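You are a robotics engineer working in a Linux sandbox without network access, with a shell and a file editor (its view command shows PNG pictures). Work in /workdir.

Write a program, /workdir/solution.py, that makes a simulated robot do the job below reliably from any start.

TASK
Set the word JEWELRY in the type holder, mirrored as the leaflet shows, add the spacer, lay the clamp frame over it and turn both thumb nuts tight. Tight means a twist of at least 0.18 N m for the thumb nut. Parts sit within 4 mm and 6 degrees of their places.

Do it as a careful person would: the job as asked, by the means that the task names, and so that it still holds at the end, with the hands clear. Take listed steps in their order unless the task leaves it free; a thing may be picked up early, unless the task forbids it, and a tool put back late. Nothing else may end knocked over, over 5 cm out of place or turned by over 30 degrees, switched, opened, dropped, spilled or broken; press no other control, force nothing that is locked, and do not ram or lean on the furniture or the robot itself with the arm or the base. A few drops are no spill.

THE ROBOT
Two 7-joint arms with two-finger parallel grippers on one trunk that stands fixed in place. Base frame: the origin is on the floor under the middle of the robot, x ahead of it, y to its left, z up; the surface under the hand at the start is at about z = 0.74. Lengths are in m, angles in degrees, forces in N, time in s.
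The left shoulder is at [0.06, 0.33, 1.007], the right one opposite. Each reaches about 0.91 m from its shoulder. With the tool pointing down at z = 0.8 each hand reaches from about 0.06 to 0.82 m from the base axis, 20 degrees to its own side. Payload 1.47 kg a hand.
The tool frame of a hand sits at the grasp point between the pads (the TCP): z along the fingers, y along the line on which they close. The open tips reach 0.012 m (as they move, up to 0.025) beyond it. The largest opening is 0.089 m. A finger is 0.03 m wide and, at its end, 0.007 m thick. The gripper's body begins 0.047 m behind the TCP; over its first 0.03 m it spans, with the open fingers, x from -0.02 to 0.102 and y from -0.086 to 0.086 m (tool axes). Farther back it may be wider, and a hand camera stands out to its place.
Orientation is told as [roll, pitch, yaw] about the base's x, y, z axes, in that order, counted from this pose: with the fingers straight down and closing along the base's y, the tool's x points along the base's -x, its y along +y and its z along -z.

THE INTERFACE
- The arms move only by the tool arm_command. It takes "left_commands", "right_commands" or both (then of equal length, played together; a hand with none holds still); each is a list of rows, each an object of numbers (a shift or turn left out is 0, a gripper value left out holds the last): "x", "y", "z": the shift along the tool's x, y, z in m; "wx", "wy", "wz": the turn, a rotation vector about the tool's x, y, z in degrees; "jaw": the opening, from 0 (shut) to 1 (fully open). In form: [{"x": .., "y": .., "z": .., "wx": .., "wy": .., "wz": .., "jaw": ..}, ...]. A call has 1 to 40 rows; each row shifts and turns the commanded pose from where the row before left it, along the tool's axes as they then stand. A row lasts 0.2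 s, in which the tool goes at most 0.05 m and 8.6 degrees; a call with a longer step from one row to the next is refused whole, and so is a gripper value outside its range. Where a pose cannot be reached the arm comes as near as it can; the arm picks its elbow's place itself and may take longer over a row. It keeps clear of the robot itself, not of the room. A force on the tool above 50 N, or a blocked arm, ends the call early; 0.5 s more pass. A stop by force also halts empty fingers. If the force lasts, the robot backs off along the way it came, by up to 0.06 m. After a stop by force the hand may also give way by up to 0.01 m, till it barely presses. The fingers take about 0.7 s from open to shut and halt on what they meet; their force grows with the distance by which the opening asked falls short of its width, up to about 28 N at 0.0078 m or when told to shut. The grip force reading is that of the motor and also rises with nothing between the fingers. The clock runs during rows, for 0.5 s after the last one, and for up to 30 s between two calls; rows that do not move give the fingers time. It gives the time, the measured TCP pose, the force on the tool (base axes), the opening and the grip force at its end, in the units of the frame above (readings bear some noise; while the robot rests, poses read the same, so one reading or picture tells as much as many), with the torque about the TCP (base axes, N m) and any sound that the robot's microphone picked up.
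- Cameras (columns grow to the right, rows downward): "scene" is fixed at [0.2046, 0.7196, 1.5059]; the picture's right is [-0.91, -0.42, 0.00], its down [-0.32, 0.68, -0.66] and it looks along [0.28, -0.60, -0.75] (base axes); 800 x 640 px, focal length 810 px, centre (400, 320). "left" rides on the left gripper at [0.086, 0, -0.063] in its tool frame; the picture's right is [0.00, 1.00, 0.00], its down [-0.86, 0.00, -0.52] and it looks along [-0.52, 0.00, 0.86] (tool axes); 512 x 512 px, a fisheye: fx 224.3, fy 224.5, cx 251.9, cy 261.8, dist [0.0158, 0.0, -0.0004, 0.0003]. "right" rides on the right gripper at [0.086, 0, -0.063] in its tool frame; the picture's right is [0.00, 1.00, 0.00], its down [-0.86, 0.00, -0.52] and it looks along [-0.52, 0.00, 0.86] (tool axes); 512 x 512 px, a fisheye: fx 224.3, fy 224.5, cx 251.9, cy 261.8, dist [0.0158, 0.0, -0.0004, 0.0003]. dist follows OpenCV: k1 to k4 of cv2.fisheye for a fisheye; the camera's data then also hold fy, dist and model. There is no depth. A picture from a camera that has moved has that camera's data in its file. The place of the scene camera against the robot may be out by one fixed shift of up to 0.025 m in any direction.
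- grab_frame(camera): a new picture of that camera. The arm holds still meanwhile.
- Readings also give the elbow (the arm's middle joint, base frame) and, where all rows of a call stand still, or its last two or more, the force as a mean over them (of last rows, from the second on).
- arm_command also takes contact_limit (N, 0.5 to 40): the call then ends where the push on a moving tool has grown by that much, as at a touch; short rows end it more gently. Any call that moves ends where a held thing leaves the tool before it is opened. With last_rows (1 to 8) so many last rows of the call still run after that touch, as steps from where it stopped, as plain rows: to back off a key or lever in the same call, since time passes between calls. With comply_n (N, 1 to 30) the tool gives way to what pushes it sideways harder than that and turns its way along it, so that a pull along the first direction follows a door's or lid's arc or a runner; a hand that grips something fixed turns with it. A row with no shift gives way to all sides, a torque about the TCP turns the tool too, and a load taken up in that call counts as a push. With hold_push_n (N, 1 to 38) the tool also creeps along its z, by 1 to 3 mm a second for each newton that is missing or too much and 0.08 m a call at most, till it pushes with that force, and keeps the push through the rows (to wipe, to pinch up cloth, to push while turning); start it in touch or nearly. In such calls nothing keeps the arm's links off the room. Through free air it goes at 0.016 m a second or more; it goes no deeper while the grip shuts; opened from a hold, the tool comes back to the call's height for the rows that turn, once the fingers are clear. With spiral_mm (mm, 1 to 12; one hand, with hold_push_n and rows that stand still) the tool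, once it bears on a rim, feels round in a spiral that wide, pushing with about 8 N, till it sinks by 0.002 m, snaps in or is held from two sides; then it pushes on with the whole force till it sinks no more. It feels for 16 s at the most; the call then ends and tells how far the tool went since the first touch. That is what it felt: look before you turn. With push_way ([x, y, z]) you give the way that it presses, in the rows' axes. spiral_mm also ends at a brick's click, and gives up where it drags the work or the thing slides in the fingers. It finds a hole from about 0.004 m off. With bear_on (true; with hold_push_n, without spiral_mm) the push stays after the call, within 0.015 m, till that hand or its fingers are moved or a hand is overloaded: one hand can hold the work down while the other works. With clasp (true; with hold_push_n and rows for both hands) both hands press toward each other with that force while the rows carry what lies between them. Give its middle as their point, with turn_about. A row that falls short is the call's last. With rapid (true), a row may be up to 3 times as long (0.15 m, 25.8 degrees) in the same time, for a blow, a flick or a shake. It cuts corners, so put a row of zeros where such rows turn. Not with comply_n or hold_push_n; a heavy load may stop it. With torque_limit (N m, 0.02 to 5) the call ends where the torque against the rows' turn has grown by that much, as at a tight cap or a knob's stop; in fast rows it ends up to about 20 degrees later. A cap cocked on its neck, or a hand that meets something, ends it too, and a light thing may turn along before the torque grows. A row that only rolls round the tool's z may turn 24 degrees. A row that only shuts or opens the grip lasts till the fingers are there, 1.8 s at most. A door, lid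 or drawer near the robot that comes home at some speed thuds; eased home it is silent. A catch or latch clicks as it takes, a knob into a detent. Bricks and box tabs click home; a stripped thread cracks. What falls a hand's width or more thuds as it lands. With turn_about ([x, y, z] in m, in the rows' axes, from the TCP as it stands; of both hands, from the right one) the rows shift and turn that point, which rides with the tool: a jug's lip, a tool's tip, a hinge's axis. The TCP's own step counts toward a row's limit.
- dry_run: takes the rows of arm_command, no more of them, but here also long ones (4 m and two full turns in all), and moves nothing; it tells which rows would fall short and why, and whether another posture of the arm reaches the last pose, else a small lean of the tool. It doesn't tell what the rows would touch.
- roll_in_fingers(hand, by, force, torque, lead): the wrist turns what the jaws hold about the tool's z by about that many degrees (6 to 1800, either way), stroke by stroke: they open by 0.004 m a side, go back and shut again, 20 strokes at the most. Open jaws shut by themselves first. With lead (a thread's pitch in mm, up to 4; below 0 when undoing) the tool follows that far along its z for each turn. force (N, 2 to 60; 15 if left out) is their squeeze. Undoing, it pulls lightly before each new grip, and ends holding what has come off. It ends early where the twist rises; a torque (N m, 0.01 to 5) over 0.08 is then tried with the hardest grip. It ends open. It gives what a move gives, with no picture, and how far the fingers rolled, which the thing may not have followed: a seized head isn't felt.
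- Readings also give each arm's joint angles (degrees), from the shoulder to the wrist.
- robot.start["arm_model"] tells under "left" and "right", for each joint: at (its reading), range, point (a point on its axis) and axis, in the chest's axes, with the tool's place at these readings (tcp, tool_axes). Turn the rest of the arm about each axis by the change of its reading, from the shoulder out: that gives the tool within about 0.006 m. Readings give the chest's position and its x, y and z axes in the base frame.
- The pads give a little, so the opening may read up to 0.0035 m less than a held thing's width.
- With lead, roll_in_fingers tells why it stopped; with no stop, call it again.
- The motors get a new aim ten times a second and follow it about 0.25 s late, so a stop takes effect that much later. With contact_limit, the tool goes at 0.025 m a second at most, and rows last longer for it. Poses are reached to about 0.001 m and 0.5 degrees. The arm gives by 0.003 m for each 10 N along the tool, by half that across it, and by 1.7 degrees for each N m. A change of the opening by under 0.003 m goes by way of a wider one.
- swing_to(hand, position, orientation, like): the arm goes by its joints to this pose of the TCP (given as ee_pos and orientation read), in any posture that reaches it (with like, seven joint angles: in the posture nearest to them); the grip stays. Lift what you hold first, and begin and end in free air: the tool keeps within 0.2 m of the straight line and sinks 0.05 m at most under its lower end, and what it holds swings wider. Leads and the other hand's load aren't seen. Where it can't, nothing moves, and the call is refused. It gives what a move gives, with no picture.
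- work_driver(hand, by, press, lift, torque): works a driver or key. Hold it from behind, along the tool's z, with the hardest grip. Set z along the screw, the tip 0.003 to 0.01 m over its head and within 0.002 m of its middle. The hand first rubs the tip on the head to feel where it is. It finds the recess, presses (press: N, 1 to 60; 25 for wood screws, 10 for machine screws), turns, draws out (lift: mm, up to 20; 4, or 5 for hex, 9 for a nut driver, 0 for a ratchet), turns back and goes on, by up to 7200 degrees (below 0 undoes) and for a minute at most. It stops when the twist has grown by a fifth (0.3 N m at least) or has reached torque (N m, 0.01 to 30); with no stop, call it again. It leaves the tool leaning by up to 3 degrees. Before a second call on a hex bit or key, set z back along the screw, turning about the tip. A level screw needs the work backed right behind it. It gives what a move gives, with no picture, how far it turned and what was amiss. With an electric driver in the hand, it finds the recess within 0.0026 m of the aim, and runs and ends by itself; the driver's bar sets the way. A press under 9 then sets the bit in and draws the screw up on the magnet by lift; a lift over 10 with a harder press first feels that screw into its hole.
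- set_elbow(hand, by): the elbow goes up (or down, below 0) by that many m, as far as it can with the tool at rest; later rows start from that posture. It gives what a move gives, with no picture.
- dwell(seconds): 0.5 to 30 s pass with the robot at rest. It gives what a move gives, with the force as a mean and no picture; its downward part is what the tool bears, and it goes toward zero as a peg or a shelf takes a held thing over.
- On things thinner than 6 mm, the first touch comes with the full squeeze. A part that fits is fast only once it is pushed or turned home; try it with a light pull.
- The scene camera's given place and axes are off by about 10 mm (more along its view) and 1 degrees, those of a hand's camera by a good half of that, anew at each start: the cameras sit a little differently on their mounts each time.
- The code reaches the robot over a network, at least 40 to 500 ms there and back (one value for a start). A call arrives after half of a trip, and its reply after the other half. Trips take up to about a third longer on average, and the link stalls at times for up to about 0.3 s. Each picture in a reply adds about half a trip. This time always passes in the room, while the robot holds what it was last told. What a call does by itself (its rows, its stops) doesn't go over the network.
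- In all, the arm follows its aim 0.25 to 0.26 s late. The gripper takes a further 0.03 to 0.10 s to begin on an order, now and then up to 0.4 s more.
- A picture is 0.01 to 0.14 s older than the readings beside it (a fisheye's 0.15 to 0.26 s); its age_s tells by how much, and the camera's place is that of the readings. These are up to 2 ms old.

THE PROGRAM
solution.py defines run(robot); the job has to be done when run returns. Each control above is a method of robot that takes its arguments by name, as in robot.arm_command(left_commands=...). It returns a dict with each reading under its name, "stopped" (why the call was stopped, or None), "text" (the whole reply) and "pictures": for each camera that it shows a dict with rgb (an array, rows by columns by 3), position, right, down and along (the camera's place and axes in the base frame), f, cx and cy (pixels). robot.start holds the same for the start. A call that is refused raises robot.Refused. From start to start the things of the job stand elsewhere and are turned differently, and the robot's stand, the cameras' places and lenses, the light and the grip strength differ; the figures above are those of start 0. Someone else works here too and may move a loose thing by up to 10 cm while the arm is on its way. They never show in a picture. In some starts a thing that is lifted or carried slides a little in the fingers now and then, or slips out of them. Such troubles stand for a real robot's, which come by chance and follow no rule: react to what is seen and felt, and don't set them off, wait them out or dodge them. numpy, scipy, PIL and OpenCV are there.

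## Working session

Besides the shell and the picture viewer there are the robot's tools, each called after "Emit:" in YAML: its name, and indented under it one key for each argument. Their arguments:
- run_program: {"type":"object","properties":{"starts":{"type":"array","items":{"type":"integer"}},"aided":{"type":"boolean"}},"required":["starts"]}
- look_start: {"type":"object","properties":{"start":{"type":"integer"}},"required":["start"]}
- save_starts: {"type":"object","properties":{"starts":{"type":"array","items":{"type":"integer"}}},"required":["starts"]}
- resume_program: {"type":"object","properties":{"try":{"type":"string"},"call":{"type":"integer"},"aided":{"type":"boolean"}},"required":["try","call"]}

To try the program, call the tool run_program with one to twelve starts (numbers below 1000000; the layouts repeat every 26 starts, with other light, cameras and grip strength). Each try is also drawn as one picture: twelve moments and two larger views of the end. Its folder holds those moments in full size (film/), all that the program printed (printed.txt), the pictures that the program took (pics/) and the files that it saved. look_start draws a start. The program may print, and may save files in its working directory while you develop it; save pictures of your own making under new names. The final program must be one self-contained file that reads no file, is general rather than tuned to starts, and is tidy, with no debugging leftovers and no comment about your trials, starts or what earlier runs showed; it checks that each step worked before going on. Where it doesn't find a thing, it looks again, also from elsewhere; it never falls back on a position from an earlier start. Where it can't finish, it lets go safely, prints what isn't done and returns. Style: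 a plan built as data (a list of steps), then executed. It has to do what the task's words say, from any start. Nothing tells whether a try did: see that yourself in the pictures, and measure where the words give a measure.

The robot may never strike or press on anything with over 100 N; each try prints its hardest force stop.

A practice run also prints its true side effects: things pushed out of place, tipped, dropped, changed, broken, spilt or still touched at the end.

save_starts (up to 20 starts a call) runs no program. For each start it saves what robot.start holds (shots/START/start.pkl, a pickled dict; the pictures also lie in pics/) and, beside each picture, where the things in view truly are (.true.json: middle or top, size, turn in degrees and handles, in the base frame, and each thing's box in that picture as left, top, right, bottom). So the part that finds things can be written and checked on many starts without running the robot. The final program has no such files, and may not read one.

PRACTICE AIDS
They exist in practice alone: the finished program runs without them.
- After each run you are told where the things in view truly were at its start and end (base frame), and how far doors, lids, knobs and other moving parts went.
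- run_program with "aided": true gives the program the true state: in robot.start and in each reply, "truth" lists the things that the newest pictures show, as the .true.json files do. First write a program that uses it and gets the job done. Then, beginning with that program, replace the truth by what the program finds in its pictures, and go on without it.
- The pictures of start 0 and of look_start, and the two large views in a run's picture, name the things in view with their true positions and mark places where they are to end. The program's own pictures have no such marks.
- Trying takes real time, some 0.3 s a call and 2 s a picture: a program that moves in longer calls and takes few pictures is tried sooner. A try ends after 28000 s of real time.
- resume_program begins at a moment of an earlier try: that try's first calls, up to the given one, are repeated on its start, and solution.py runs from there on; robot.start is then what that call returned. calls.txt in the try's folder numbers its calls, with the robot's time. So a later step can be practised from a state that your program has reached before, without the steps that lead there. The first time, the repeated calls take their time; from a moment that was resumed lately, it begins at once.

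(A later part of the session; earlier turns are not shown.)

```bash
cd /workdir/dev; cat src/00_head.py src/10_geometry.py src/20_parts.py src/25_gripper.py
```

```text
"""Sets JEWELRY in the type holder, adds the spacer, lays the clamp frame over it and tightens both thumb nuts.

All places come from the hand cameras: edge models of the parts are fitted to the pictures, after the cameras have
been calibrated on the holder. The job itself is the list PLAN at the end of this file.
"""
import re
from collections import namedtuple
from copy import copy
from functools import cached_property
from itertools import chain, islice, product
from operator import itemgetter

import cv2
import numpy as np
from scipy.spatial.transform import Rotation

# ---------------------------------------------------------------- geometry

X, Y, Z = np.eye(3)
MM = 0.001


def turn(axis, degrees):
    return Rotation.from_rotvec(np.radians(degrees) * np.asarray(axis, float)).as_matrix()


def rotvec(R):
    return Rotation.from_matrix(R).as_rotvec()


def heading(v):
    return np.degrees(np.arctan2(v[1], v[0]))


def wrap(degrees):
    return (degrees + 180) % 360 - 180


def unit(v):
    return v / (np.linalg.norm(v, axis=-1, keepdims=True) + 1e-12)


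def grid(*axes):
    return np.stack(np.meshgrid(*axes, indexing='ij'), -1).reshape(-1, len(axes)).astype(float)


class Pose:
    """A rigid placement. `a @ b` chains two of them, `a(points)` maps points."""

    def __init__(self, p=(0, 0, 0), R=np.eye(3)):
        self.p, self.R = np.array(p, float), np.array(R, float)

    def __call__(self, points):
        return np.asarray(points) @ self.R.T + self.p

    def __matmul__(self, other):
        return Pose(self(other.p), self.R @ other.R)

    def inv(self):
        return Pose(-self.R.T @ self.p, self.R.T)

    def moved(self, shift, spin=(0, 0, 0)):
        return Pose(self.p + shift, Rotation.from_rotvec(spin).as_matrix() @ self.R)

    def to(self, other):
        """The shift and the rotation vector that lead to another pose."""
        return np.r_[other.p - self.p, rotvec(other.R @ self.R.T)]

    def is_like(self, other):
        return np.linalg.norm(other.p - self.p) < 6 * MM and np.sum(self.R * other.R) > 1 + 2 * np.cos(np.radians(20))

    def raised(self, height):
        return Pose(self.p + height * Z, self.R)

    def spun(self, degrees):
        """Turned about its own z."""
        return Pose(self.p, self.R @ turn(Z, degrees))

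    @property
    def yaw(self):
        return heading(self.R[:, 0])

    @property
    def tilt(self):
        return np.degrees(np.arccos(np.clip(self.R[2, 2], -1, 1)))


def shadowed(eye, points, boxes):
    """Which points are hidden from the eye by boxes, each given as (low corner, high corner)."""
    ray = eye - points
    faces = np.asarray(boxes) + [[0.15 * MM], [-0.15 * MM]]
    a, b = ((faces[:, k, None] - points) / np.where(np.abs(ray) < 1e-9, 1e-9, ray) for k in (0, 1))
    enter, leave = np.minimum(a, b).max(2), np.maximum(a, b).min(2)
    return ((leave > np.maximum(enter, 0)) & (enter < 1)).any(0)


def box(x, y, z):
    """A box from three ranges in mm; a single number stands for a range about zero of that length."""
    spans = [(-s / 2, s / 2) if np.isscalar(s) else sorted(s) for s in (x, y, z)]
    return np.array(spans, float).T * MM


def surface(boxes, step):
    """Points on the faces of boxes, at most `step` apart."""
    points = []
    for low, high in boxes:
        inside = grid(*(np.linspace(a, b, int((b - a) / step) + 2) for a, b in zip(low, high)))
        points.append(inside[((inside == low) | (inside == high)).any(1)])
    return np.vstack(points)


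class Solids:
    """Boxes in space, from pairs of a pose and its boxes."""

    def __init__(self, solids):
        parts = [(pose.R, pose((low + high) / 2), (high - low) / 2) for pose, boxes in solids for low, high in boxes]
        self.axes, self.middles, self.halves = map(np.array, zip(*parts))

    def gaps(self, points):
        """From each box to each point, negative inside."""
        out = np.abs((np.atleast_2d(points) - self.middles[:, None]) @ self.axes) - self.halves[:, None]
        return np.linalg.norm(np.maximum(out, 0), axis=2) + np.minimum(out.max(2), 0)

    def clearance(self, points):
        return self.gaps(points).min()

    def gap_to(self, pose, boxes):
        """The least gap to other boxes at a pose, each pair taken along the axis that parts it best."""
        low, high = np.swapaxes(boxes, 0, 1)
        own = self.axes.transpose(0, 2, 1)
        crossed = unit(np.cross(own[:, :, None], pose.R.T)).reshape(-1, 9, 3)
        ways = np.concatenate([own, np.broadcast_to(pose.R.T, own.shape), crossed], 1)
        apart = np.abs(ways @ (self.middles[..., None] - pose((low + high) / 2).T))
        reach = np.abs(ways @ self.axes) @ self.halves[..., None] + np.abs(ways @ pose.R) @ (high - low).T / 2
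        return (apart - reach).max(1).min()

    def tops(self, place, margin):
        """The heights of the boxes that lie over or under a place, or within a margin of it."""
        level = np.c_[np.tile(place[:2], (len(self.middles), 1)), self.middles[:, 2]]
        tops = self.middles[:, 2] + (np.abs(self.axes[:, 2]) * self.halves).sum(1)
        return tops[self.gaps(level).diagonal() < margin]


# ---------------------------------------------------------------- the parts

TABLE_Z = 0.74
POCKET_END, POCKET_FLOOR, DECK, STUD, STUD_TOP = 64 * MM, 14 * MM, 21 * MM, 99 * MM, 38 * MM

TYPE_WIDTHS = dict(J=11.9, E=14.9, W=23.3, L=13.7, R=16.8, Y=17.8, F=13.0, P=15.9)
TYPE_FACES = """
+++++++... .++++++++++++ ++++...........++++++ ......++++++ .....++++++++++ +++++...++++++++ +++++++++++ ...+++++++++++
+####++... +###+++#####+ ###+...........+####+ ......+####+ ...+##########+ +###+....+####++ ##++++###++ .++###+#####++
.+###+.... +#+....+###+. +##.....+#.....+###+. .......###+. ...###+..+###+. ..##.....+####+. +.....###.. +###+...####..
.+###+.... ++......###+. .+#....+##+....+###+. .......+##+. ..+##+....###.. ..+#+....+###+.. +.....###.. ####....###+..
.+###+.... .+......###+. .+#+...+###....+###+. .......+##+. ..+##+....###+. ...#+...+####... +.....###.. ####....####..
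.+###+.... ........###+. .+#+...####....####.. .......+##+. ..+##+....###+. ...+#+..+###+... ......###.. ###+....####..
.+###+.... ...+....###+. ..++..+####+..+###+.. .......+##+. ..+##+....###+. ....++.+####.... ......###.. ####....####..
.+###+.... ..+++..+###+. ..+#..+####+..+###+.. .......+##+. ..+###....###+. ....+#+####+.... .++...###.. ####....####..
.+###+.... ..+########+. ..+#+.####+#..+###... .......+##+. ...+##++.+###+. .....######..... .++..+###.. +###+...####..
.+###+.... ..+#++++###+. ..+#++###++#++###+... .......+##+. ....+########+. .....+####+..... .+#######.. .+####+#####..
.+###+.... ...+...+###+. ...+#####..+#+###+... .......+##+. ....+###++###+. ......####...... .+++.+###.. ..+++#######..
.+###+.... ........###+. ...+####+..+#####.... .......+##+. ....+##+..###+. ......####...... .++...###.. .......+####..
.+###+.... ........###+. ...+####+...####+.... +......+##+. ...+###...###+. ......###+...... ......###.. ........####..
.+###+...+ +.......###+. ...+####....+###+.... +......+##+. ...###+...###+. ......###+...... ......###.. ........####..
..###+...+ #+......###+. ....+##+....+###..... ++.....+##+. ..+###....###+. ......###+...... ......###.. ........####..
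..+##+..+# #+.....+###+. ....+##+.....##+..... ++.....###+. .+###+...+###+. .....+####...... ......###+. .......+####..
...+###### ############+ ....+##......+#+..... ###++######+ +####...++###++ ....++####++.... ....+####+. .....++######+
.....+++++ +++++++++++++ .....++......++...... ++++++++++++ ++++....+++++++ ....++++++++.... ....+++++++ .....+++++++++
"""


def line(a, b, brighter=(0, 0, 0), step=2.5):
    """Samples of a straight edge given in mm: place, direction, and the way to its brighter side if known."""
    a, b = np.array(a, float), np.array(b, float)
    count = max(2, round(np.linalg.norm(b - a) / step))
    places = a + (np.arange(count)[:, None] + 0.5) / count * (b - a)
    return np.hstack([places * MM, np.tile(unit(b - a), (count, 1)), np.tile(brighter, (count, 1))])


def rectangle(length, width, z, outside=0, step=2.5):
    x, y = length / 2, width / 2
    return np.vstack([line((-x, s * y, z), (x, s * y, z), outside * s * Y, step) for s in (-1, 1)]
                     + [line((s * x, -y, z), (s * x, y, z), outside * s * X) for s in (-1, 1)])


def posts(length, width, low, high):
    return np.vstack([line((x, y, low), (x, y, high)) for x, y in grid((-1, 1), (-1, 1)) * (length, width) / 2])


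def circle(x, z, diameter, outside=0, count=24):
    out = np.array([turn(Z, a)[:, 0] for a in np.arange(count) * 360 / count])
    return np.hstack([([x, 0, z] + out * diameter / 2) * MM, np.cross(Z, out), outside * out])


def placed(edges, pose):
    return np.hstack([pose(edges[:, :3]), edges[:, 3:6] @ pose.R.T, edges[:, 6:] @ pose.R.T])


class Shape:
    """A part's edges and the boxes that fill it, about the middle of its underside.

    rests: the ways in which it can lie on a table. spins: the turns about its z that leave its outline the same.
    contrast: the share of its edges that a good picture shows, against that of a brass part.
    """

    def __init__(self, name, edges, boxes, rests=(), spins=(0, 180), contrast=1.0):
        self.name, self.edges, self.boxes = name, np.vstack(edges), boxes
        self.rests, self.spins, self.contrast, self.face = [np.eye(3), *rests], spins, contrast, None
        self.size = np.ptp(np.vstack(boxes), axis=0)
        self.middle = Z * self.size[2] / 2
        self.points = surface(boxes, 8 * MM)

    def seen(self, view, pose):
        edges = placed(self.edges[~shadowed(pose.inv()(view.camera.p), self.edges[:, :3], self.boxes)], pose)
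        return edges[view.sees(edges[:, :3])]

    def resting(self, R, place, level):
        """The pose with the axes R that has its middle over the place and its lowest corner at the level."""
        return Pose([*(place[:2] - (R @ self.middle)[:2]), level - (self.points @ R[2]).min()], R)


class Block(Shape):
    """A letter or the spacer: a body on a longer foot. It may stand, lie on a side or an end, or stand on its head."""
    BODY, FOOT, FOOT_TOP = 20.85, 26.8, 7.6

    def __init__(self, name, width, height, face=None, **options):
        w = width - 0.45
        edges = [rectangle(w, self.FOOT, 0), rectangle(w, self.FOOT, self.FOOT_TOP), rectangle(w, self.BODY, height),
                 posts(w, self.FOOT, 0, self.FOOT_TOP), posts(w, self.BODY, self.FOOT_TOP, height)]
        boxes = [box(w, self.FOOT, (0, self.FOOT_TOP)), box(w, self.BODY, (0, height))]
        if face is not None:
            boxes.append(box(w - 5, 16, (0, 25)))
        super().__init__(name, edges, boxes, (turn(Y, 90), turn(X, 101.4), turn(X, 180)), **options)
        self.width, self.face = width * MM, face


def letters():
    faces = zip(*(row.split() for row in TYPE_FACES.split('\n')[1:-1]))
    for (name, width), rows in zip(TYPE_WIDTHS.items(), faces):
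        face = np.array([['.+#'.index(c) for c in row] for row in rows], np.float32)
        yield name, Block(f'letter {name}', width, 22.5, cv2.resize(face, None, fx=2, fy=2))


LETTERS = dict(letters())
SPACER = Block('spacer', 14.2, 21.1, contrast=0.82)
NUT = Shape('thumb nut', [circle(0, 14, 26.3), circle(0, 14, 6.25, 1, 10), circle(0, 4.65, 26.3), circle(0, 0, 6.25, 1, 10)],
            [box(*26.3 * turn(Z, a)[:2, 0], (4.65, 14)) for a in (10, 27, 45, 63, 80)] + [box(11, 11, (0, 14))],
            rests=(turn(Y, 90), turn(Y, 180)), spins=range(0, 360, 30))
FRAME = Shape('clamp frame', [rectangle(228, 44, 8, 1, step=6), rectangle(129.7, 23.1, 8, step=6),
                              circle(-99, 8, 7.7, 1, 10), circle(99, 8, 7.7, 1, 10)], [box(228, 44, (0, 8))], contrast=0.78)
BOARD = Shape('type board', [rectangle(150, 180, 8, step=6)], [box(150, 180, (0, 8))])
HOLDER = Shape('type holder', [rectangle(130.4, 30.4, 21, 1, step=4), rectangle(240, 51.2, 21, step=6)]
               + [line((-120, y, 13.8), (120, y, 13.8), step=6) for y in (-34.4, 34.4)]
               + [line((120 * x, 26 * y, 13.8), (120 * x, 34 * y, 13.8)) for x, y in grid((-1, 1), (-1, 1))],
               [box(240, 69, (0, 13.8))] + [part for s in (-1, 1) for part in (
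                   box(240, (s * 14.6, s * 25.6), (0, 21)), box((s * 64.5, s * 120), 51.2, (0, 21)),
                   box((s * 96, s * 102), 6, (0, 38)))])
FRAME_REST = [box(170, 12, (0, 12)), box((74, 86), 70, (0, 12)), box((-74, -86), 70, (0, 12))]
TABLE = (Pose([0.6, 0, TABLE_Z]), [box(900, 2000, (-50, 0))])


# ---------------------------------------------------------------- the gripper and its grips

DOWN = np.diag([-1.0, 1.0, -1.0])
FULL_OPENING = 0.0887
HAND_BODY = [box((-20, 102), 172, (-77, -47)), box((-45, 115), 120, (-160, -77))]


def tip_length(opening):
    """How far the finger tips reach beyond the TCP."""
    return np.sqrt(0.055 ** 2 - (opening / 2 - 0.0085) ** 2) - 0.0299


def finger_boxes(opening, stroke=0.0):
    """The fingers' ends and their thicker upper parts in the tool frame, with the room to open by `stroke` a side."""
    half, tip = opening / 2 / MM, tip_length(opening) / MM
    return [box(30, (s * half, s * (half + thick + stroke / MM)), (tip - back, tip - front))
            for thick, front, back in ((7, 0, 19), (14, 19, 62)) for s in (-1, 1)]


WHOLE_HAND = HAND_BODY + finger_boxes(0.02) + finger_boxes(FULL_OPENING)


def pitch_suits(R):
    """Whether the tool, with these axes, closes about level and has room for its camera over a table."""
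    return abs(R[2, 1]) < 0.58 and -0.51 < R[2, 0] < 0.9 and R[2, 2] < -0.4


class Grip:
    """The tool's pose in a part's frame, the width held, and the gap at each side while the fingers come down."""

    def __init__(self, shape, tips, R, width, gap, cost):
        self.pose = Pose(tips - R[:, 2] * tip_length(width), R)
        self.width, self.gap, self.cost = width, gap, cost + (gap < 4 * MM)
        self.opening = width + 2 * gap
        self.depth = ((tips - shape.points) @ R[:, 2]).max()

    def clear_of(self, tool):
        """The tool drawn back along itself till the fingers are off the part."""
        return tool.moved(-(self.depth + 8 * MM) * tool.R[:, 2])

    def leeway(self, tool, room):
        """The room that the hand has to spare at the tool's pose and on its way there; it doesn't fit below zero."""
        fingers = finger_boxes(self.width, self.gap)
        return min(min(room.gap_to(pose, fingers) - 1 * MM, room.gap_to(pose, HAND_BODY) - 6 * MM)
                   for pose in (tool, self.clear_of(tool)))


GAPS = (5 * MM, 2.5 * MM)


def final_grips(shape):
    """Grips from straight above with which a part can go to its place, as one list for each turn of the tool.

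    A block's neighbour in the row is as wide as the block, so the pads may be set off to end short of that side.
    """
    if isinstance(shape, Block):
        side = 17 * MM - shape.width / 2
        holds = [(x, z * MM, shape.BODY * MM, abs(x) * 50 + z - 10) for x in (0, side, -side) for z in (10, 12)]
    elif shape is FRAME:
        holds = [(x * MM, z * MM, shape.size[1], abs(x) / 8 + z + 2) for x in (0, -15, 15, -30, 30) for z in (-2, 1.5)]
    else:
        holds = [(0, z * MM, 26.5 * MM, z - 4) for z in (4, 7)]
    return [[Grip(shape, np.array([x, 0, z]), turn(Z, spin) @ DOWN, width, gap, cost)
             for (x, z, width, cost), gap in product(holds, GAPS)] for spin in shape.spins]


def loose_grips(thing):
    """All sound grips on a part as it lies, as one list for each attitude of the tool.

    The more pad bears on the part, and the nearer to its middle, the cheaper the grip.
    """
    shape, step = thing.shape, 1.5 * MM
    points = surface(shape.boxes, step) - shape.middle
    closings = [(turn(Z, spin), 0) for spin in shape.spins] + [(turn(X, way), 2) for way in (90, -90)]
    if isinstance(shape, Block):
        closings += [(turn(Z, way), 0.5) for way in (90, -90)]
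    for (closing, extra), pitch in product(closings, range(0, 360, 15)):
        R, grips = closing @ turn(Y, pitch) @ DOWN, []
        if not pitch_suits(thing.pose.R @ R):
            continue
        x, y, z = (points @ R).T
        for offset, depth in grid(range(-20, 21, 4), range(-6, 11, 2)) * MM:
            inset = np.minimum(15 * MM - np.abs(x - offset), depth - z)
            faces = y[inset > -1.2 * MM].min(initial=0), y[inset > -1.2 * MM].max(initial=0)
            touching = min(((inset > 0) & (np.abs(y - face) < 0.3 * MM) for face in faces), key=np.sum)
            area = touching.sum() * (step / MM) ** 2
            if area > (25 if shape is NUT else 50):
                lever = np.hypot(x[touching].mean(), z[touching].mean())
                cost = 150 / area + lever / (6 * MM) + abs(offset) * 50 + extra
                tips = shape.middle + R @ [offset, np.mean(faces), depth]
                grips += [Grip(shape, tips, R, np.ptp(faces), gap, cost) for gap in GAPS]
        if grips:
            yield grips
```

```bash
cd /workdir/dev; cat src/30_vision.py src/35_things.py
```

```text
# ---------------------------------------------------------------- seeing

NOMINAL_MOUNT = Pose([0.0862, 0, -0.0634], turn(Y, -31.1) @ np.array([Y, -X, Z]).T)


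def sample(image, uv):
    uv = np.asarray(uv, np.float32)
    flat = uv.reshape(-1, 2)
    padded = np.resize(flat, (len(flat) // 512 + 1, 512, 2))
    values = cv2.remap(image, padded, None, cv2.INTER_LINEAR)
    return values.reshape(-1, *image.shape[2:])[:len(flat)].reshape(*uv.shape[:-1], *image.shape[2:])


def grain_of(image):
    """For each pixel the direction of the edge there, as a vector of twice its angle and a length up to 1."""
    smooth = cv2.GaussianBlur(image, (0, 0), 0.7)
    gx, gy = (cv2.Sobel(smooth, -1, *order, scale=1 / 8) for order in ((1, 0), (0, 1)))
    tensor = np.dstack([(gx * gx - gy * gy).mean(2), (2 * gx * gy).mean(2), (gx * gx + gy * gy).mean(2)])
    tensor = cv2.GaussianBlur(tensor, (0, 0), 0.7)
    return tensor[..., :2] / (tensor[..., 2:] + 3.0 ** 2)


class View:
    """A picture of a hand camera, with the tool's pose at that moment."""

    def __init__(self, picture, hand):
        self.hand, self.opening = hand, hand.opening
        self.screens = []
        self.image = picture['rgb'].astype(np.float32)
        self.focal, self.centre = np.array([picture['f'], picture['fy']]), np.array([picture['cx'], picture['cy']])
        self.dist = np.r_[picture['dist'][::-1], 1.0]
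        axes = Rotation.from_matrix(np.array([picture[key] for key in ('right', 'down', 'along')]).T).as_matrix()
        gap = hand.pose.to(Pose(picture['position'], axes) @ NOMINAL_MOUNT.inv())
        self.tool = hand.pose.moved(gap[:3] / 2, gap[3:] / 2)
        knuckles = [box(22, (s * self.opening / 2 / MM, s * 80), (-60, -22)) for s in (-1, 1)]
        self.grain = grain_of(self.image)
        self.fingers = self.tool, [b + [[-0.8 * MM], [0.8 * MM]] for b in finger_boxes(self.opening)] + knuckles

    @property
    def camera(self):
        return self.tool @ self.hand.mount

    def behind(self, screens):
        """The same view, with solids that hide what lies behind them."""
        view = copy(self)
        view.screens = screens
        return view

    def project(self, points):
        q = self.camera.inv()(points)
        radius = np.hypot(q[..., 0], q[..., 1]) + 1e-12
        angle = np.arctan2(radius, q[..., 2])
        return q[..., :2] * (angle * np.polyval(self.dist, angle ** 2) / radius)[..., None] * self.focal + self.centre

    def sees(self, points):
        """Which points lie within the picture, and behind neither the hand itself nor one of the screens."""
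        camera = self.camera
        ray = (points - camera.p) @ self.tool.R
        clear = (unit(points - camera.p) @ camera.R[:, 2] > 0.47) & (ray[:, 2] > -0.27 * ray[:, 0])
        for pose, boxes in [self.fingers] + self.screens:
            clear &= ~shadowed(pose.inv()(camera.p), pose.inv()(points), boxes)
        return clear

    def slopes(self, points):
        """Pixel places of points, and how these move per metre along x, y and z."""
        uv = self.project(points[:, None] + np.vstack([np.zeros(3), np.eye(3) * 1e-5]))
        return uv[:, 0], (uv[:, 1:] - uv[:, :1]) / 1e-5

    @cached_property
    def tint(self):
        """For each pixel its redness, its yellowness and its lightness, as logarithms against the grey around."""
        level = np.log(cv2.GaussianBlur(self.image, (0, 0), 0.8) + 3)
        level -= np.median(level[(np.abs(level[..., 0] - level[..., 2]) < 0.45) & (level[..., 1] > 3.8)], 0)
        return np.dstack([level[..., 0] - level[..., 1], level[..., 1] - level[..., 2], level[..., 1]])

    def normals(self, edges):
        uv, slopes = self.slopes(edges[:, :3])
        along = unit(np.einsum('nk,nkj->nj', edges[:, 3:6], slopes))
        return uv, slopes, along[:, ::-1] * [-1, 1]

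    def match(self, edges, shifts):
        """For each shift and each edge sample, how well the picture shows an edge of that direction there."""
        uv, slopes, normal = self.normals(edges)
        double = np.c_[normal[:, 0] ** 2 - normal[:, 1] ** 2, 2 * normal[:, 0] * normal[:, 1]].astype(np.float32)
        moved = uv + (shifts @ slopes.transpose(1, 0, 2).reshape(3, -1)).reshape(len(shifts), -1, 2)
        return np.einsum('snk,nk->sn', sample(self.grain, moved), double)

    def measure(self, edges, reach):
        """Seeks each edge sample along its normal: pixels per metre of shift, pixels to go, and a weight."""
        uv, slopes, normal = self.normals(edges)
        gain = np.einsum('nkj,nj->nk', slopes, normal)
        polarity = np.sign((gain * edges[:, 6:]).sum(1))[:, None]
        steps = np.arange(-reach - 1, reach + 1.1, 0.5)
        across = uv[:, None] + steps[:, None] * normal[:, None]
        profile = sum(sample(self.image, across + k * normal[:, None, ::-1] * [1, -1]) for k in (-0.8, 0, 0.8)) / 3
        rise = profile[:, 2:] - profile[:, :-2]
        rise = np.where(polarity != 0, polarity * rise.mean(2), np.sqrt((rise ** 2).mean(2)))
        before, here, after, steps = rise[:, :-2], rise[:, 1:-1], rise[:, 2:], steps[2:-2]
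        merit = np.sqrt(np.maximum(here, 0)) * np.exp(-0.7 * (steps / reach) ** 2) * (here >= before) * (here > after)
        pick = np.arange(len(edges)), merit.argmax(1)
        bend = np.minimum(before[pick] - 2 * here[pick] + after[pick], -1e-6)
        offset = steps[pick[1]] + np.clip(0.25 * (before[pick] - after[pick]) / bend, -0.5, 0.5)
        return gain, offset, np.clip((here[pick] - 2) / 6, 0, 1) * (merit[pick] > 0)


def twist_rows(gain, points, pivot):
    return np.hstack([gain, np.cross(points - pivot, gain)])


def robust_step(rows, offset, weight, scale, spread, drift):
    """The least-squares step, in spite of outliers, given each unknown's spread and its drift from the prior."""
    rows = rows * spread
    step = np.zeros(len(spread))
    for _ in range(5):
        w = weight / (1 + ((offset - rows @ step) / scale) ** 2)
        step = np.linalg.solve(rows.T @ (rows * w[:, None]) + np.eye(len(spread)), rows.T @ (w * offset) - drift / spread)
    return step * spread


def freedom(x, y, z, rx, ry, rz):
    """Spreads of a pose, from mm and degrees."""
    return np.r_[np.array([x, y, z]) * MM, np.radians([rx, ry, rz])] + 1e-7


STILL = freedom(1, 1, 0.3, 0.3, 0.3, 2)
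RESTING = freedom(2, 2, 0, 0, 0, 3)
IN_FINGERS = freedom(0.4, 0.4, 1, 0, 0, 0)
LEVEL = freedom(6, 6, 0, 0, 0, 6)
UPRIGHT = freedom(6, 6, 6, 0, 0, 8)
FREE = freedom(6, 6, 6, 10, 10, 10)


def fit(views, shape, pose, spread, reaches=(4, 3, 2.5, 2, 1.5)):
    """Draws a shape onto the edges in the views. Returns its pose and the share of its edges that are there."""
    prior, share = pose, 0.0
    for reach in reaches:
        found = [(edges[:, :3], *view.measure(edges, reach))
                 for view in views for edges in [shape.seen(view, pose)] if len(edges)]
        if not found:
            return pose, 0.0
        points, gain, offset, weight = map(np.concatenate, zip(*found))
        rows = twist_rows(gain, points, pose.p)
        step = robust_step(rows, offset, weight, 0.35 * reach, spread, prior.to(pose))
        share = np.sum(weight * np.exp(-0.5 * ((offset - rows @ step) / 0.7) ** 2)) / max(len(weight), 30)
        pose = pose.moved(step[:3], step[3:])
    return pose, share


def search(views, shape, poses, shifts):
    """Tries each pose with each shift. Returns (score, pose with its best shift) for each, the best first."""
    ranking = []
    for pose in poses:
        scores = [view.match(edges, shifts) for view in views for edges in [shape.seen(view, pose)] if len(edges)]
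        if scores:
            scores = np.hstack(scores).mean(1)
            ranking.append((scores.max(), pose.moved(shifts[scores.argmax()])))
    return sorted(ranking, key=lambda entry: -entry[0])


def shifts_within(side, height, step):
    """A grid of shifts in m, from sizes in mm."""
    spans = [np.arange(-(span // step), span // step + 1) * step for span in (side, side, height)]
    return grid(*spans) * MM


def read_face(views, shape, pose, play=1 * MM):
    """How well the top of a block at about this pose shows the shape's letter, up to 1; None if no view shows it."""
    rows, columns = np.add(shape.face.shape, 2 * round(play / 0.5 / MM))
    places = grid(np.arange(rows) - (rows - 1) / 2, np.arange(columns) - (columns - 1) / 2) * 0.5
    points = pose(np.c_[places[:, 1], -places[:, 0], np.full(len(places), 24.8)] * MM)
    scores = []
    for view in views:
        if unit(view.camera.p - points[0]) @ pose.R[:, 2] > 0.45 and view.sees(points[::23]).mean() > 0.85:
            patch = sample(view.image[..., 1], view.project(points)).reshape(rows, columns)
            scores.append(cv2.matchTemplate(patch, shape.face, cv2.TM_CCOEFF_NORMED).max())
    return np.mean(sorted(scores)[-2:]) if scores else None


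CELL = 2 * MM
BENCH = np.stack(np.meshgrid(np.arange(0.22, 0.90, CELL), np.arange(-0.54, 0.56, CELL), indexing='ij'), -1)


def from_above(view, image, z):
    """An image of a view laid onto the level z over the bench, and how much to trust each cell."""
    points = np.dstack([BENCH, np.full(BENCH.shape[:2], z)])
    coarse = points[::3, ::3]
    ray = view.camera.p - coarse
    trust = view.sees(coarse.reshape(-1, 3)).reshape(coarse.shape[:2]) * ray[..., 2] / np.linalg.norm(ray, axis=2) ** 4
    trust = cv2.erode(np.kron(trust, np.ones((3, 3))), np.ones((5, 5)))[:len(points), :points.shape[1]]
    return sample(image, view.project(points)), trust.astype(np.float32)


def chart(views, z, known=()):
    """Maps of the bench at the level z, each a mean over the views. The known parts don't count as brass."""
    total, weight = 0, 1.0
    for view in views:
        red, yellow, light = np.moveaxis(view.tint, -1, 0)
        layers = dict(brass=np.clip((yellow - 0.48) / 0.15, 0, 1), wood=(yellow > 0.22) & (red > 0.15) & (red < 0.55),
                      clutter=(red > 0.6) | (light < -1.1), busy=np.linalg.norm(view.grain, axis=2), light=light)
        for thing in known:
            outline = cv2.convexHull(np.int32(np.round(view.project(thing.pose(thing.shape.points)))))
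            for thickness in (cv2.FILLED, 5):
                cv2.drawContours(layers['brass'], [outline], 0, 0, thickness)
        image, trust = from_above(view, np.dstack(list(layers.values())).astype(np.float32), z)
        total, weight = total + image * trust[..., None], weight + trust
    return dict(zip(layers, np.moveaxis(total, -1, 0) / weight))


def blobs(field, size):
    """How far a map falls off to all sides of each cell, at a scale of so many cells."""
    field = cv2.GaussianBlur(field, (0, 0), size)
    xx, yy, xy = (cv2.Sobel(field, -1, *order, scale=size ** 2 / 4) for order in ((2, 0), (0, 2), (1, 1)))
    return np.maximum(-(xx + yy) / 2 - np.hypot((xx - yy) / 2, xy), 0)


def peaks(field, least):
    """The places of a map's local maxima, the highest first."""
    field = cv2.GaussianBlur(field, (0, 0), 2.5)
    found = (field >= cv2.dilate(field, np.ones((11, 11)))) & (field > least)
    return list(BENCH[found][np.argsort(-field[found])])


def slabs(field, least, height):
    """An upright box of the given height, with its pose, for each patch of a map that is `least` cells across."""
    mask = cv2.morphologyEx((field > 0.5).astype(np.uint8), cv2.MORPH_OPEN, np.ones((least, least)))
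    for outline in cv2.findContours(mask, cv2.RETR_EXTERNAL, cv2.CHAIN_APPROX_NONE)[0]:
        middle, size, yaw = cv2.minAreaRect(np.float32(BENCH[outline[:, 0, 1], outline[:, 0, 0]] / MM))
        yield Pose([*np.multiply(middle, MM), TABLE_Z], turn(Z, yaw)), [box(*np.add(size, CELL / MM), (0, height))]


def find_leaflet(light, beyond):
    """The leaflet as a sloping box, from its lower edge: the best long step to a lighter shade beyond an x."""
    rise = np.clip(cv2.Sobel(cv2.GaussianBlur(light, (0, 0), 1), -1, 0, 1, scale=1 / 8), -0.03, 0.03)
    ranking = []
    for yaw in np.arange(-20, 20.1, 0.5):
        places = BENCH + BENCH[..., 1:] * [-np.tan(np.radians(yaw)), 0]
        score = cv2.blur(sample(rise, ((places - BENCH[0, 0]) / CELL)[..., ::-1]), (210, 1)) * (places[..., 0] > beyond)
        ranking.append((score.max(), yaw, places.reshape(-1, 2)[score.argmax()]))
    _, yaw, place = max(ranking, key=lambda entry: entry[0])
    return Pose([*place, TABLE_Z], turn(Z, yaw - 90) @ turn(X, 57)), [box(430, (0, 320), (-200, 0))]


def find_plate(views, shape, z):
    """Rough poses of a long flat part whose top is at the level z, the likeliest first."""
    field, total = 0, 1e-3
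    for view in views:
        grey, trust = from_above(view, view.image.mean(2), z)
        gx, gy = (cv2.Sobel(grey, -1, *order, scale=1 / 8) for order in ((0, 1), (1, 0)))
        field = field + trust * (gx + 1j * gy) ** 2 / (gx ** 2 + gy ** 2 + 2.5 ** 2)
        total = total + trust
    field = np.fft.fft2(field / total)
    blur = np.exp(-(2 * np.pi) ** 2 / 2 * np.add.outer(*(np.fft.fftfreq(n) ** 2 for n in field.shape)))
    top = shape.edges[:, 2].max()
    ranking = []
    for yaw in range(-180, 0, 3):
        edges = placed(shape.edges, Pose(R=turn(Z, yaw)))
        pattern = np.zeros(field.shape, complex)
        np.add.at(pattern, tuple(np.round(edges[:, :2] / CELL).astype(int).T), -(edges[:, 3] + 1j * edges[:, 4]) ** 2)
        score = np.fft.ifft2(field * blur * np.fft.fft2(pattern).conj()).real
        best = np.unravel_index(score.argmax(), score.shape)
        ranking.append((score[best], Pose([*BENCH[best], z - top], turn(Z, yaw))))
    distinct = []
    for _, pose in sorted(ranking, key=lambda entry: -entry[0]):
        if all(np.linalg.norm(pose.p - other.p) > 0.03 for other in distinct):
            distinct.append(pose)
    return distinct[:4]


def calibrate(views, holder):
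    """Finds the holder's pose together with each camera's seat on its hand. Also returns the share of edges found."""
    hands = list({view.hand.name: view.hand for view in views}.values())
    alone = []
    for view in views:
        rough = search([view], HOLDER, [holder.moved(0, a * Z) for a in np.radians([-2, 0, 2])],
                       shifts_within(16, 12, 2))
        own, share = fit([view], HOLDER, rough[0][1], UPRIGHT) if rough else (holder, 0.0)
        alone.append((view.camera.inv() @ own, share))
    spread = np.r_[freedom(9, 9, 0, 0, 0, 3), np.tile(freedom(6, 6, 6, 1, 1, 1), len(hands)),
                   np.tile(freedom(0.2, 0.2, 0.2, 0.05, 0.05, 0.05), len(views))]
    drift = np.zeros(len(spread))
    start = holder
    for reach in (None, None, None, 4, 3, 2.5, 2, 2, 1.5, 1.5):
        system = []
        for k, (view, (own, share)) in enumerate(zip(views, alone)):
            edges = HOLDER.seen(view, holder)
            if not len(edges):
                continue
            gain, offset, weight = view.measure(edges, reach or 1.5)
            if reach is None:
                offset = (gain * ((view.camera @ own @ holder.inv())(edges[:, :3]) - edges[:, :3])).sum(1)
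                weight = np.full(len(edges), share ** 2)
            rows = np.zeros((len(edges), len(spread)))
            rows[:, :6] = twist_rows(gain, edges[:, :3], holder.p)
            m, v = 6 + 6 * hands.index(view.hand), 6 + 6 * len(hands) + 6 * k
            rows[:, m:m + 6] = -twist_rows(gain, edges[:, :3], view.camera.p) @ np.kron(np.eye(2), view.tool.R)
            rows[:, v:v + 6] = -twist_rows(gain, edges[:, :3], view.tool.p)
            system.append((rows, offset, weight))
        rows, offset, weight = map(np.concatenate, zip(*system))
        drift[:6 + 6 * len(hands)] = np.concatenate([start.to(holder)] + [NOMINAL_MOUNT.to(h.mount) for h in hands])
        step = robust_step(rows, offset, weight, 0.35 * (reach or 8), spread, drift)
        holder = holder.moved(step[:3], step[3:6])
        for k, hand in enumerate(hands):
            hand.mount = hand.mount.moved(*step[6 + 6 * k:12 + 6 * k].reshape(2, 3))
    return holder, np.mean(weight * np.exp(-0.5 * ((offset - rows @ step) / 0.7) ** 2))

# ---------------------------------------------------------------- the bench and the things on it

TILTS = [turn(Z, 137.5 * k) @ turn(Y, np.degrees(np.arccos(1 - k / 50))) for k in range(101)]
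SURE, LIKELY, FAINT = 0.72, 0.58, 0.42
BENCH_RADIUS = 0.52


class Thing:
    """A part at a pose. `merit` tells how well the pictures bear it out, from 0 to 1."""

    def __init__(self, shape, pose, merit):
        self.shape, self.pose, self.merit = shape, pose, merit

    @property
    def middle(self):
        return self.pose(self.shape.middle)

    @property
    def solid(self):
        return self.pose, self.shape.boxes


NOTHING = Thing(None, None, 0.0)


def toppling(R):
    """0 for a part that stands or leans, 1 for one that lies, 2 for one on its head."""
    return int(R[2, 2] < 0.65) + int(R[2, 2] < -0.65)


def best(things):
    return max(things, key=lambda thing: thing.merit, default=NOTHING)


def judge(views, shape, pose, spread, spins=(0,)):
    """Fits a shape near a pose. A letter that shows its face is judged by that too, under each of the spins."""
    pose, share = fit(views, shape, pose, spread, (3, 2, 2, 1.5))
    faces = [(read_face(views, shape, way), way) for way in map(pose.spun, spins) if shape.face is not None]
    read = [Thing(shape, way, (share + face) / 2) for face, way in faces if face is not None]
    return best(read or [Thing(shape, pose, share / shape.contrast)])


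def at_rest(views, shape, rests, place, levels):
    """Fits of a shape near a place, lying in one of its ways of rest on one of the levels."""
    side = np.arange(-8, 8.1, 1.6) * MM
    poses = [shape.resting(turn(Z, yaw) @ rest, place, levels.mean()) for rest in rests
             for yaw in range(0, 360 if toppling(rest) == 1 else 1 if shape is NUT else 180, 12)]
    ranking = search(views, shape, poses, grid(side, side, levels - levels.mean()))[:1 + len(rests)]
    return [judge(views, shape, pose, LEVEL, spins=(0, 180)) for _, pose in ranking]


def askew(views, shapes, place, levels):
    """Fits of shapes of about one size near a place, in any attitude and at any height between the levels."""
    model = shapes[len(shapes) // 2]
    poses = [model.resting(tilt @ turn(Z, spin), place, (levels[0] + levels[-1]) / 2 + 1 * MM)
             for tilt in TILTS for spin in range(0, 1 if model is NUT else 180, 20)]
    ranking = search(views, model, poses, shifts_within(8, np.ptp(levels) / 2 / MM + 2.5, 2.5))
    fits = sorted((fit(views, model, pose, FREE, (5, 4, 3, 2)) for _, pose in ranking[:len(poses) // 10]), key=itemgetter(1))
    found = [judge(views, shape, pose, FREE, spins=(0, 180)) for pose, _ in fits[-3:] for shape in shapes]
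    return [Thing(thing.shape, thing.pose, thing.merit - 0.04) for thing in found]


def is_pale(views, point):
    """Whether the views show a light grey round a point."""
    points = point + shifts_within(4, 4, 4)
    red, yellow, light = np.median(np.vstack([sample(view.tint, view.project(points)) for view in views]), 0)
    return max(abs(red), abs(yellow)) < 0.18 and light > -0.45


def recognise(views, place, levels, brass, room):
    """The small part that best explains the views near a place, outside the room's solids. Likely poses come first."""
    families = [[LETTERS[name] for name in names] for names in ('JFL', 'EPRY', 'W')] + [[NUT]] if brass else [[SPACER]]
    shapes, found = list(chain(*families)), []
    for stage in ((at_rest(views, shape, shape.rests[:1], place, levels) for shape in shapes),
                  (at_rest(views, shape, shape.rests[1:], place, levels) for shape in shapes),
                  (askew(views, family, place, levels) for family in families)):
        found += [thing for thing in chain(*stage) if room.clearance(thing.pose(thing.shape.points)) > -3 * MM
                  and (brass or is_pale(views, thing.middle))]
        if best(found).merit > SURE:
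            break
    return best(found)


def recognise_frame(views, guesses):
    """The clamp frame near any of some poses; it is taken to lie level unless it fits clearly better tilted."""
    found = []
    for guess in guesses:
        for _, pose in search(views, FRAME, [guess.spun(a) for a in (-3, -1.5, 0, 1.5, 3)], shifts_within(8, 6, 2))[:1]:
            level = judge(views, FRAME, pose, UPRIGHT)
            tilted = judge(views, FRAME, level.pose, FREE)
            found.append(tilted if tilted.merit > level.merit + 0.05 else level)
    return best(found)


def clearest(views, point, count=3):
    """The views that show a point best: from near by and from above."""
    def clarity(view):
        ray = view.camera.p - point
        return unit(ray)[2] ** 3 / np.linalg.norm(ray)
    showing = [view for view in views if view.sees(point + shifts_within(14, 0, 14)).all()]
    return sorted(showing, key=clarity, reverse=True)[:count]


class Bench:
    """What is known of the bench: the holder, the obstacles, the loose parts and those seated by the plan's steps."""

    def __init__(self, views, holder):
        self.holder, self.loose, self.seated = holder, [], {}
        maps = chart(views, TABLE_Z + 8 * MM)
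        self.busy = cv2.dilate(cv2.GaussianBlur(maps['busy'], (0, 0), 3), np.ones((21, 21)))
        self.boards = [best(judge(views, BOARD, pose, LEVEL) for _, pose in search(
            views, BOARD, [rough.spun(a) for a in range(-45, 135, 3)], shifts_within(12, 0, 2))[:2]).solid
            for rough, _ in slabs(maps['wood'], 40, 8)]
        self.others = [find_leaflet(chart(views, TABLE_Z)['light'], holder.p[0] + 0.1), *slabs(maps['clutter'], 14, 52)]
        self.note(views, holder.p, BENCH_RADIUS)
        self.frame_rests = [thing.pose for thing in self.loose if thing.shape is FRAME]
        self.boards += [(Pose([*pose.p[:2], TABLE_Z], turn(Z, pose.yaw)), FRAME_REST) for pose in self.frame_rests]

    @property
    def things(self):
        return self.loose + list(self.seated.values())

    def solids(self, without=None):
        things = [thing.solid for thing in self.things if thing is not without]
        return [(self.holder, HOLDER.boxes), *self.boards, *self.others, *things]

    def bases(self):
        """The solids of the job that a small part may come to rest on."""
        frames = [thing for thing in self.loose if thing.shape is FRAME]
        return [TABLE, (self.holder, HOLDER.boxes)] + [thing.solid for thing in chain(frames, self.seated.values())]

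    def levels(self, place, margin):
        """The heights at which a small part may rest at or near a place, the lowest first."""
        return np.unique(np.r_[TABLE_Z, Solids(self.bases() + self.boards).tops(place, margin)].round(4))

    def on_holder(self, point, margin=0.004):
        return np.all(np.abs(self.holder.inv()(np.r_[point[:2], TABLE_Z])[:2]) < HOLDER.size[:2] / 2 + margin)

    def lacks(self, shape):
        return all(thing.shape is not shape or thing.merit < LIKELY for thing in self.things)

    def screen(self, views, point, without=None):
        """The views, knowing of the holder and the other parts that may hide something near a point."""
        solids = [(self.holder, HOLDER.boxes)] + [thing.solid for thing in self.things if thing is not without]
        return [view.behind([solid for solid in solids if Solids([solid]).clearance(point) < 0.035]) for view in views]

    def add(self, thing, least):
        """Takes up a part that was seen with at least some merit, unless it is one already known."""
        if thing.merit > least and all(np.linalg.norm(other.middle - thing.middle) > 0.011
                                       for other in self.things if (other.shape is FRAME) == (thing.shape is FRAME)):
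            self.loose.append(thing)
            return thing
        return NOTHING

    def recognise(self, views, place, brass, least=FAINT, expected=None):
        """Takes up the small part near a place, if there is one that is not known yet."""
        levels = self.levels(place, 0.02)
        point = np.r_[place[:2], min(levels[-1], TABLE_Z + DECK) + 12 * MM]
        views = self.screen(clearest(views, point), point)
        found = [recognise(views, place, levels, brass, Solids(self.bases()))]
        if expected:
            found.append(judge(views, expected.shape, expected.pose, RESTING))
        return self.add(best(found), least if brass else LIKELY)

    def note(self, views, centre, radius):
        """Takes up the parts that the views show within a circle and that are not known yet."""
        def unexplained(field, least, z):
            for place in peaks(field, least):
                known = Solids([thing.solid for thing in self.things] + self.others)
                raised = self.levels(place, 4 * MM)[-1] > TABLE_Z + 13 * MM
                if (np.linalg.norm(place - centre[:2]) < radius and abs(place[0] - self.holder.p[0]) < 0.3
                        and raised == (z > TABLE_Z + DECK) and known.clearance(np.r_[place, z]) > 4 * MM):
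                    yield place

        if self.lacks(FRAME):
            guesses = [pose for z in (20, 8, 34) for pose in find_plate(views, FRAME, TABLE_Z + z * MM)]
            self.add(recognise_frame(views, guesses), LIKELY)
        for z in (TABLE_Z + 16 * MM, TABLE_Z + 36 * MM):
            maps = chart(views, z, [thing for thing in self.things if thing.shape not in (FRAME, SPACER)])
            for place in unexplained(maps['brass'], 0.2, z):
                self.recognise(views, place, brass=True)
            if self.lacks(SPACER):
                pale = np.sqrt(blobs(maps['light'], 3) * blobs(maps['busy'], 5))
                for place in islice(unexplained(pale, 0.008, z), 6):
                    self.recognise(views, place, brass=False)

    def refresh(self, views, centre, radius, trusted=None):
        """Checks the loose parts within a circle against new views, and takes up any others there."""
        for thing in list(self.loose):
            seeing = clearest(views, thing.middle)
            if seeing and thing is not trusted and np.linalg.norm((thing.middle - centre)[:2]) < radius:
                if judge(self.screen(seeing, thing.middle, thing), thing.shape, thing.pose, STILL).merit < LIKELY:
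                    self.loose.remove(thing)
        self.note(views, centre, radius + 0.01)

    def track_holder(self, views, guesses):
        """Follows the holder, with what is seated in it, if it has shifted; tells whether it was seen."""
        parts = [(Pose(), HOLDER)] + [(Pose(step.place), step.shape) for step in self.seated]
        whole = Shape('filled holder', [placed(shape.edges, pose) for pose, shape in parts if shape.face is None],
                      [corners + pose.p for pose, shape in parts for corners in shape.boxes])
        pose, share = max((fit(views, whole, guess, RESTING) for guess in guesses), key=lambda result: result[1])
        studs = [STUD * X, -STUD * X]
        if share > 0.45 and np.linalg.norm(pose(studs) - self.holder(studs), axis=1).max() > 2 * MM:
            self.holder = pose
            for step, thing in self.seated.items():
                thing.pose = pose @ Pose(step.place)
        return share > 0.45

    def shows_seated(self, view, thing):
        """Whether a view shows a seated part in its place; None if it does not show that place."""
        if thing.shape.face is not None:
            face = read_face([view], thing.shape, thing.pose, 2 * MM)
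            return None if face is None else face > 0.6
        if not view.sees(thing.middle + shifts_within(12, 0, 12)).all():
            return None
        seen = judge(self.screen([view], thing.middle, thing), thing.shape, thing.pose, STILL)
        return seen.merit > 0.5 and np.linalg.norm(seen.middle - thing.middle) < 2.5 * MM

    def free_spots(self, without, shoulders):
        """A few places on the bare table that both hands reach, the best first."""
        cells = BENCH[::10, ::10][self.busy[::10, ::10] < 0.3]
        cells = cells[(np.abs(cells[:, 0] - self.holder.p[0] + 0.04) < 0.17) & (cells[:, 0] > 0.33)]
        cells = cells[np.all([np.linalg.norm(cells - shoulder[:2], axis=1) < 0.66 for shoulder in shoulders], 0)]
        room = Solids(self.solids(without)).gaps(np.c_[cells, np.full(len(cells), TABLE_Z + 5 * MM)]).min(0)
        order = np.argsort(0.1 * np.linalg.norm(cells - self.holder.p[:2], axis=1) - np.minimum(room, 0.07))
        return cells[order][room[order] > 0.03][:9:4]
```

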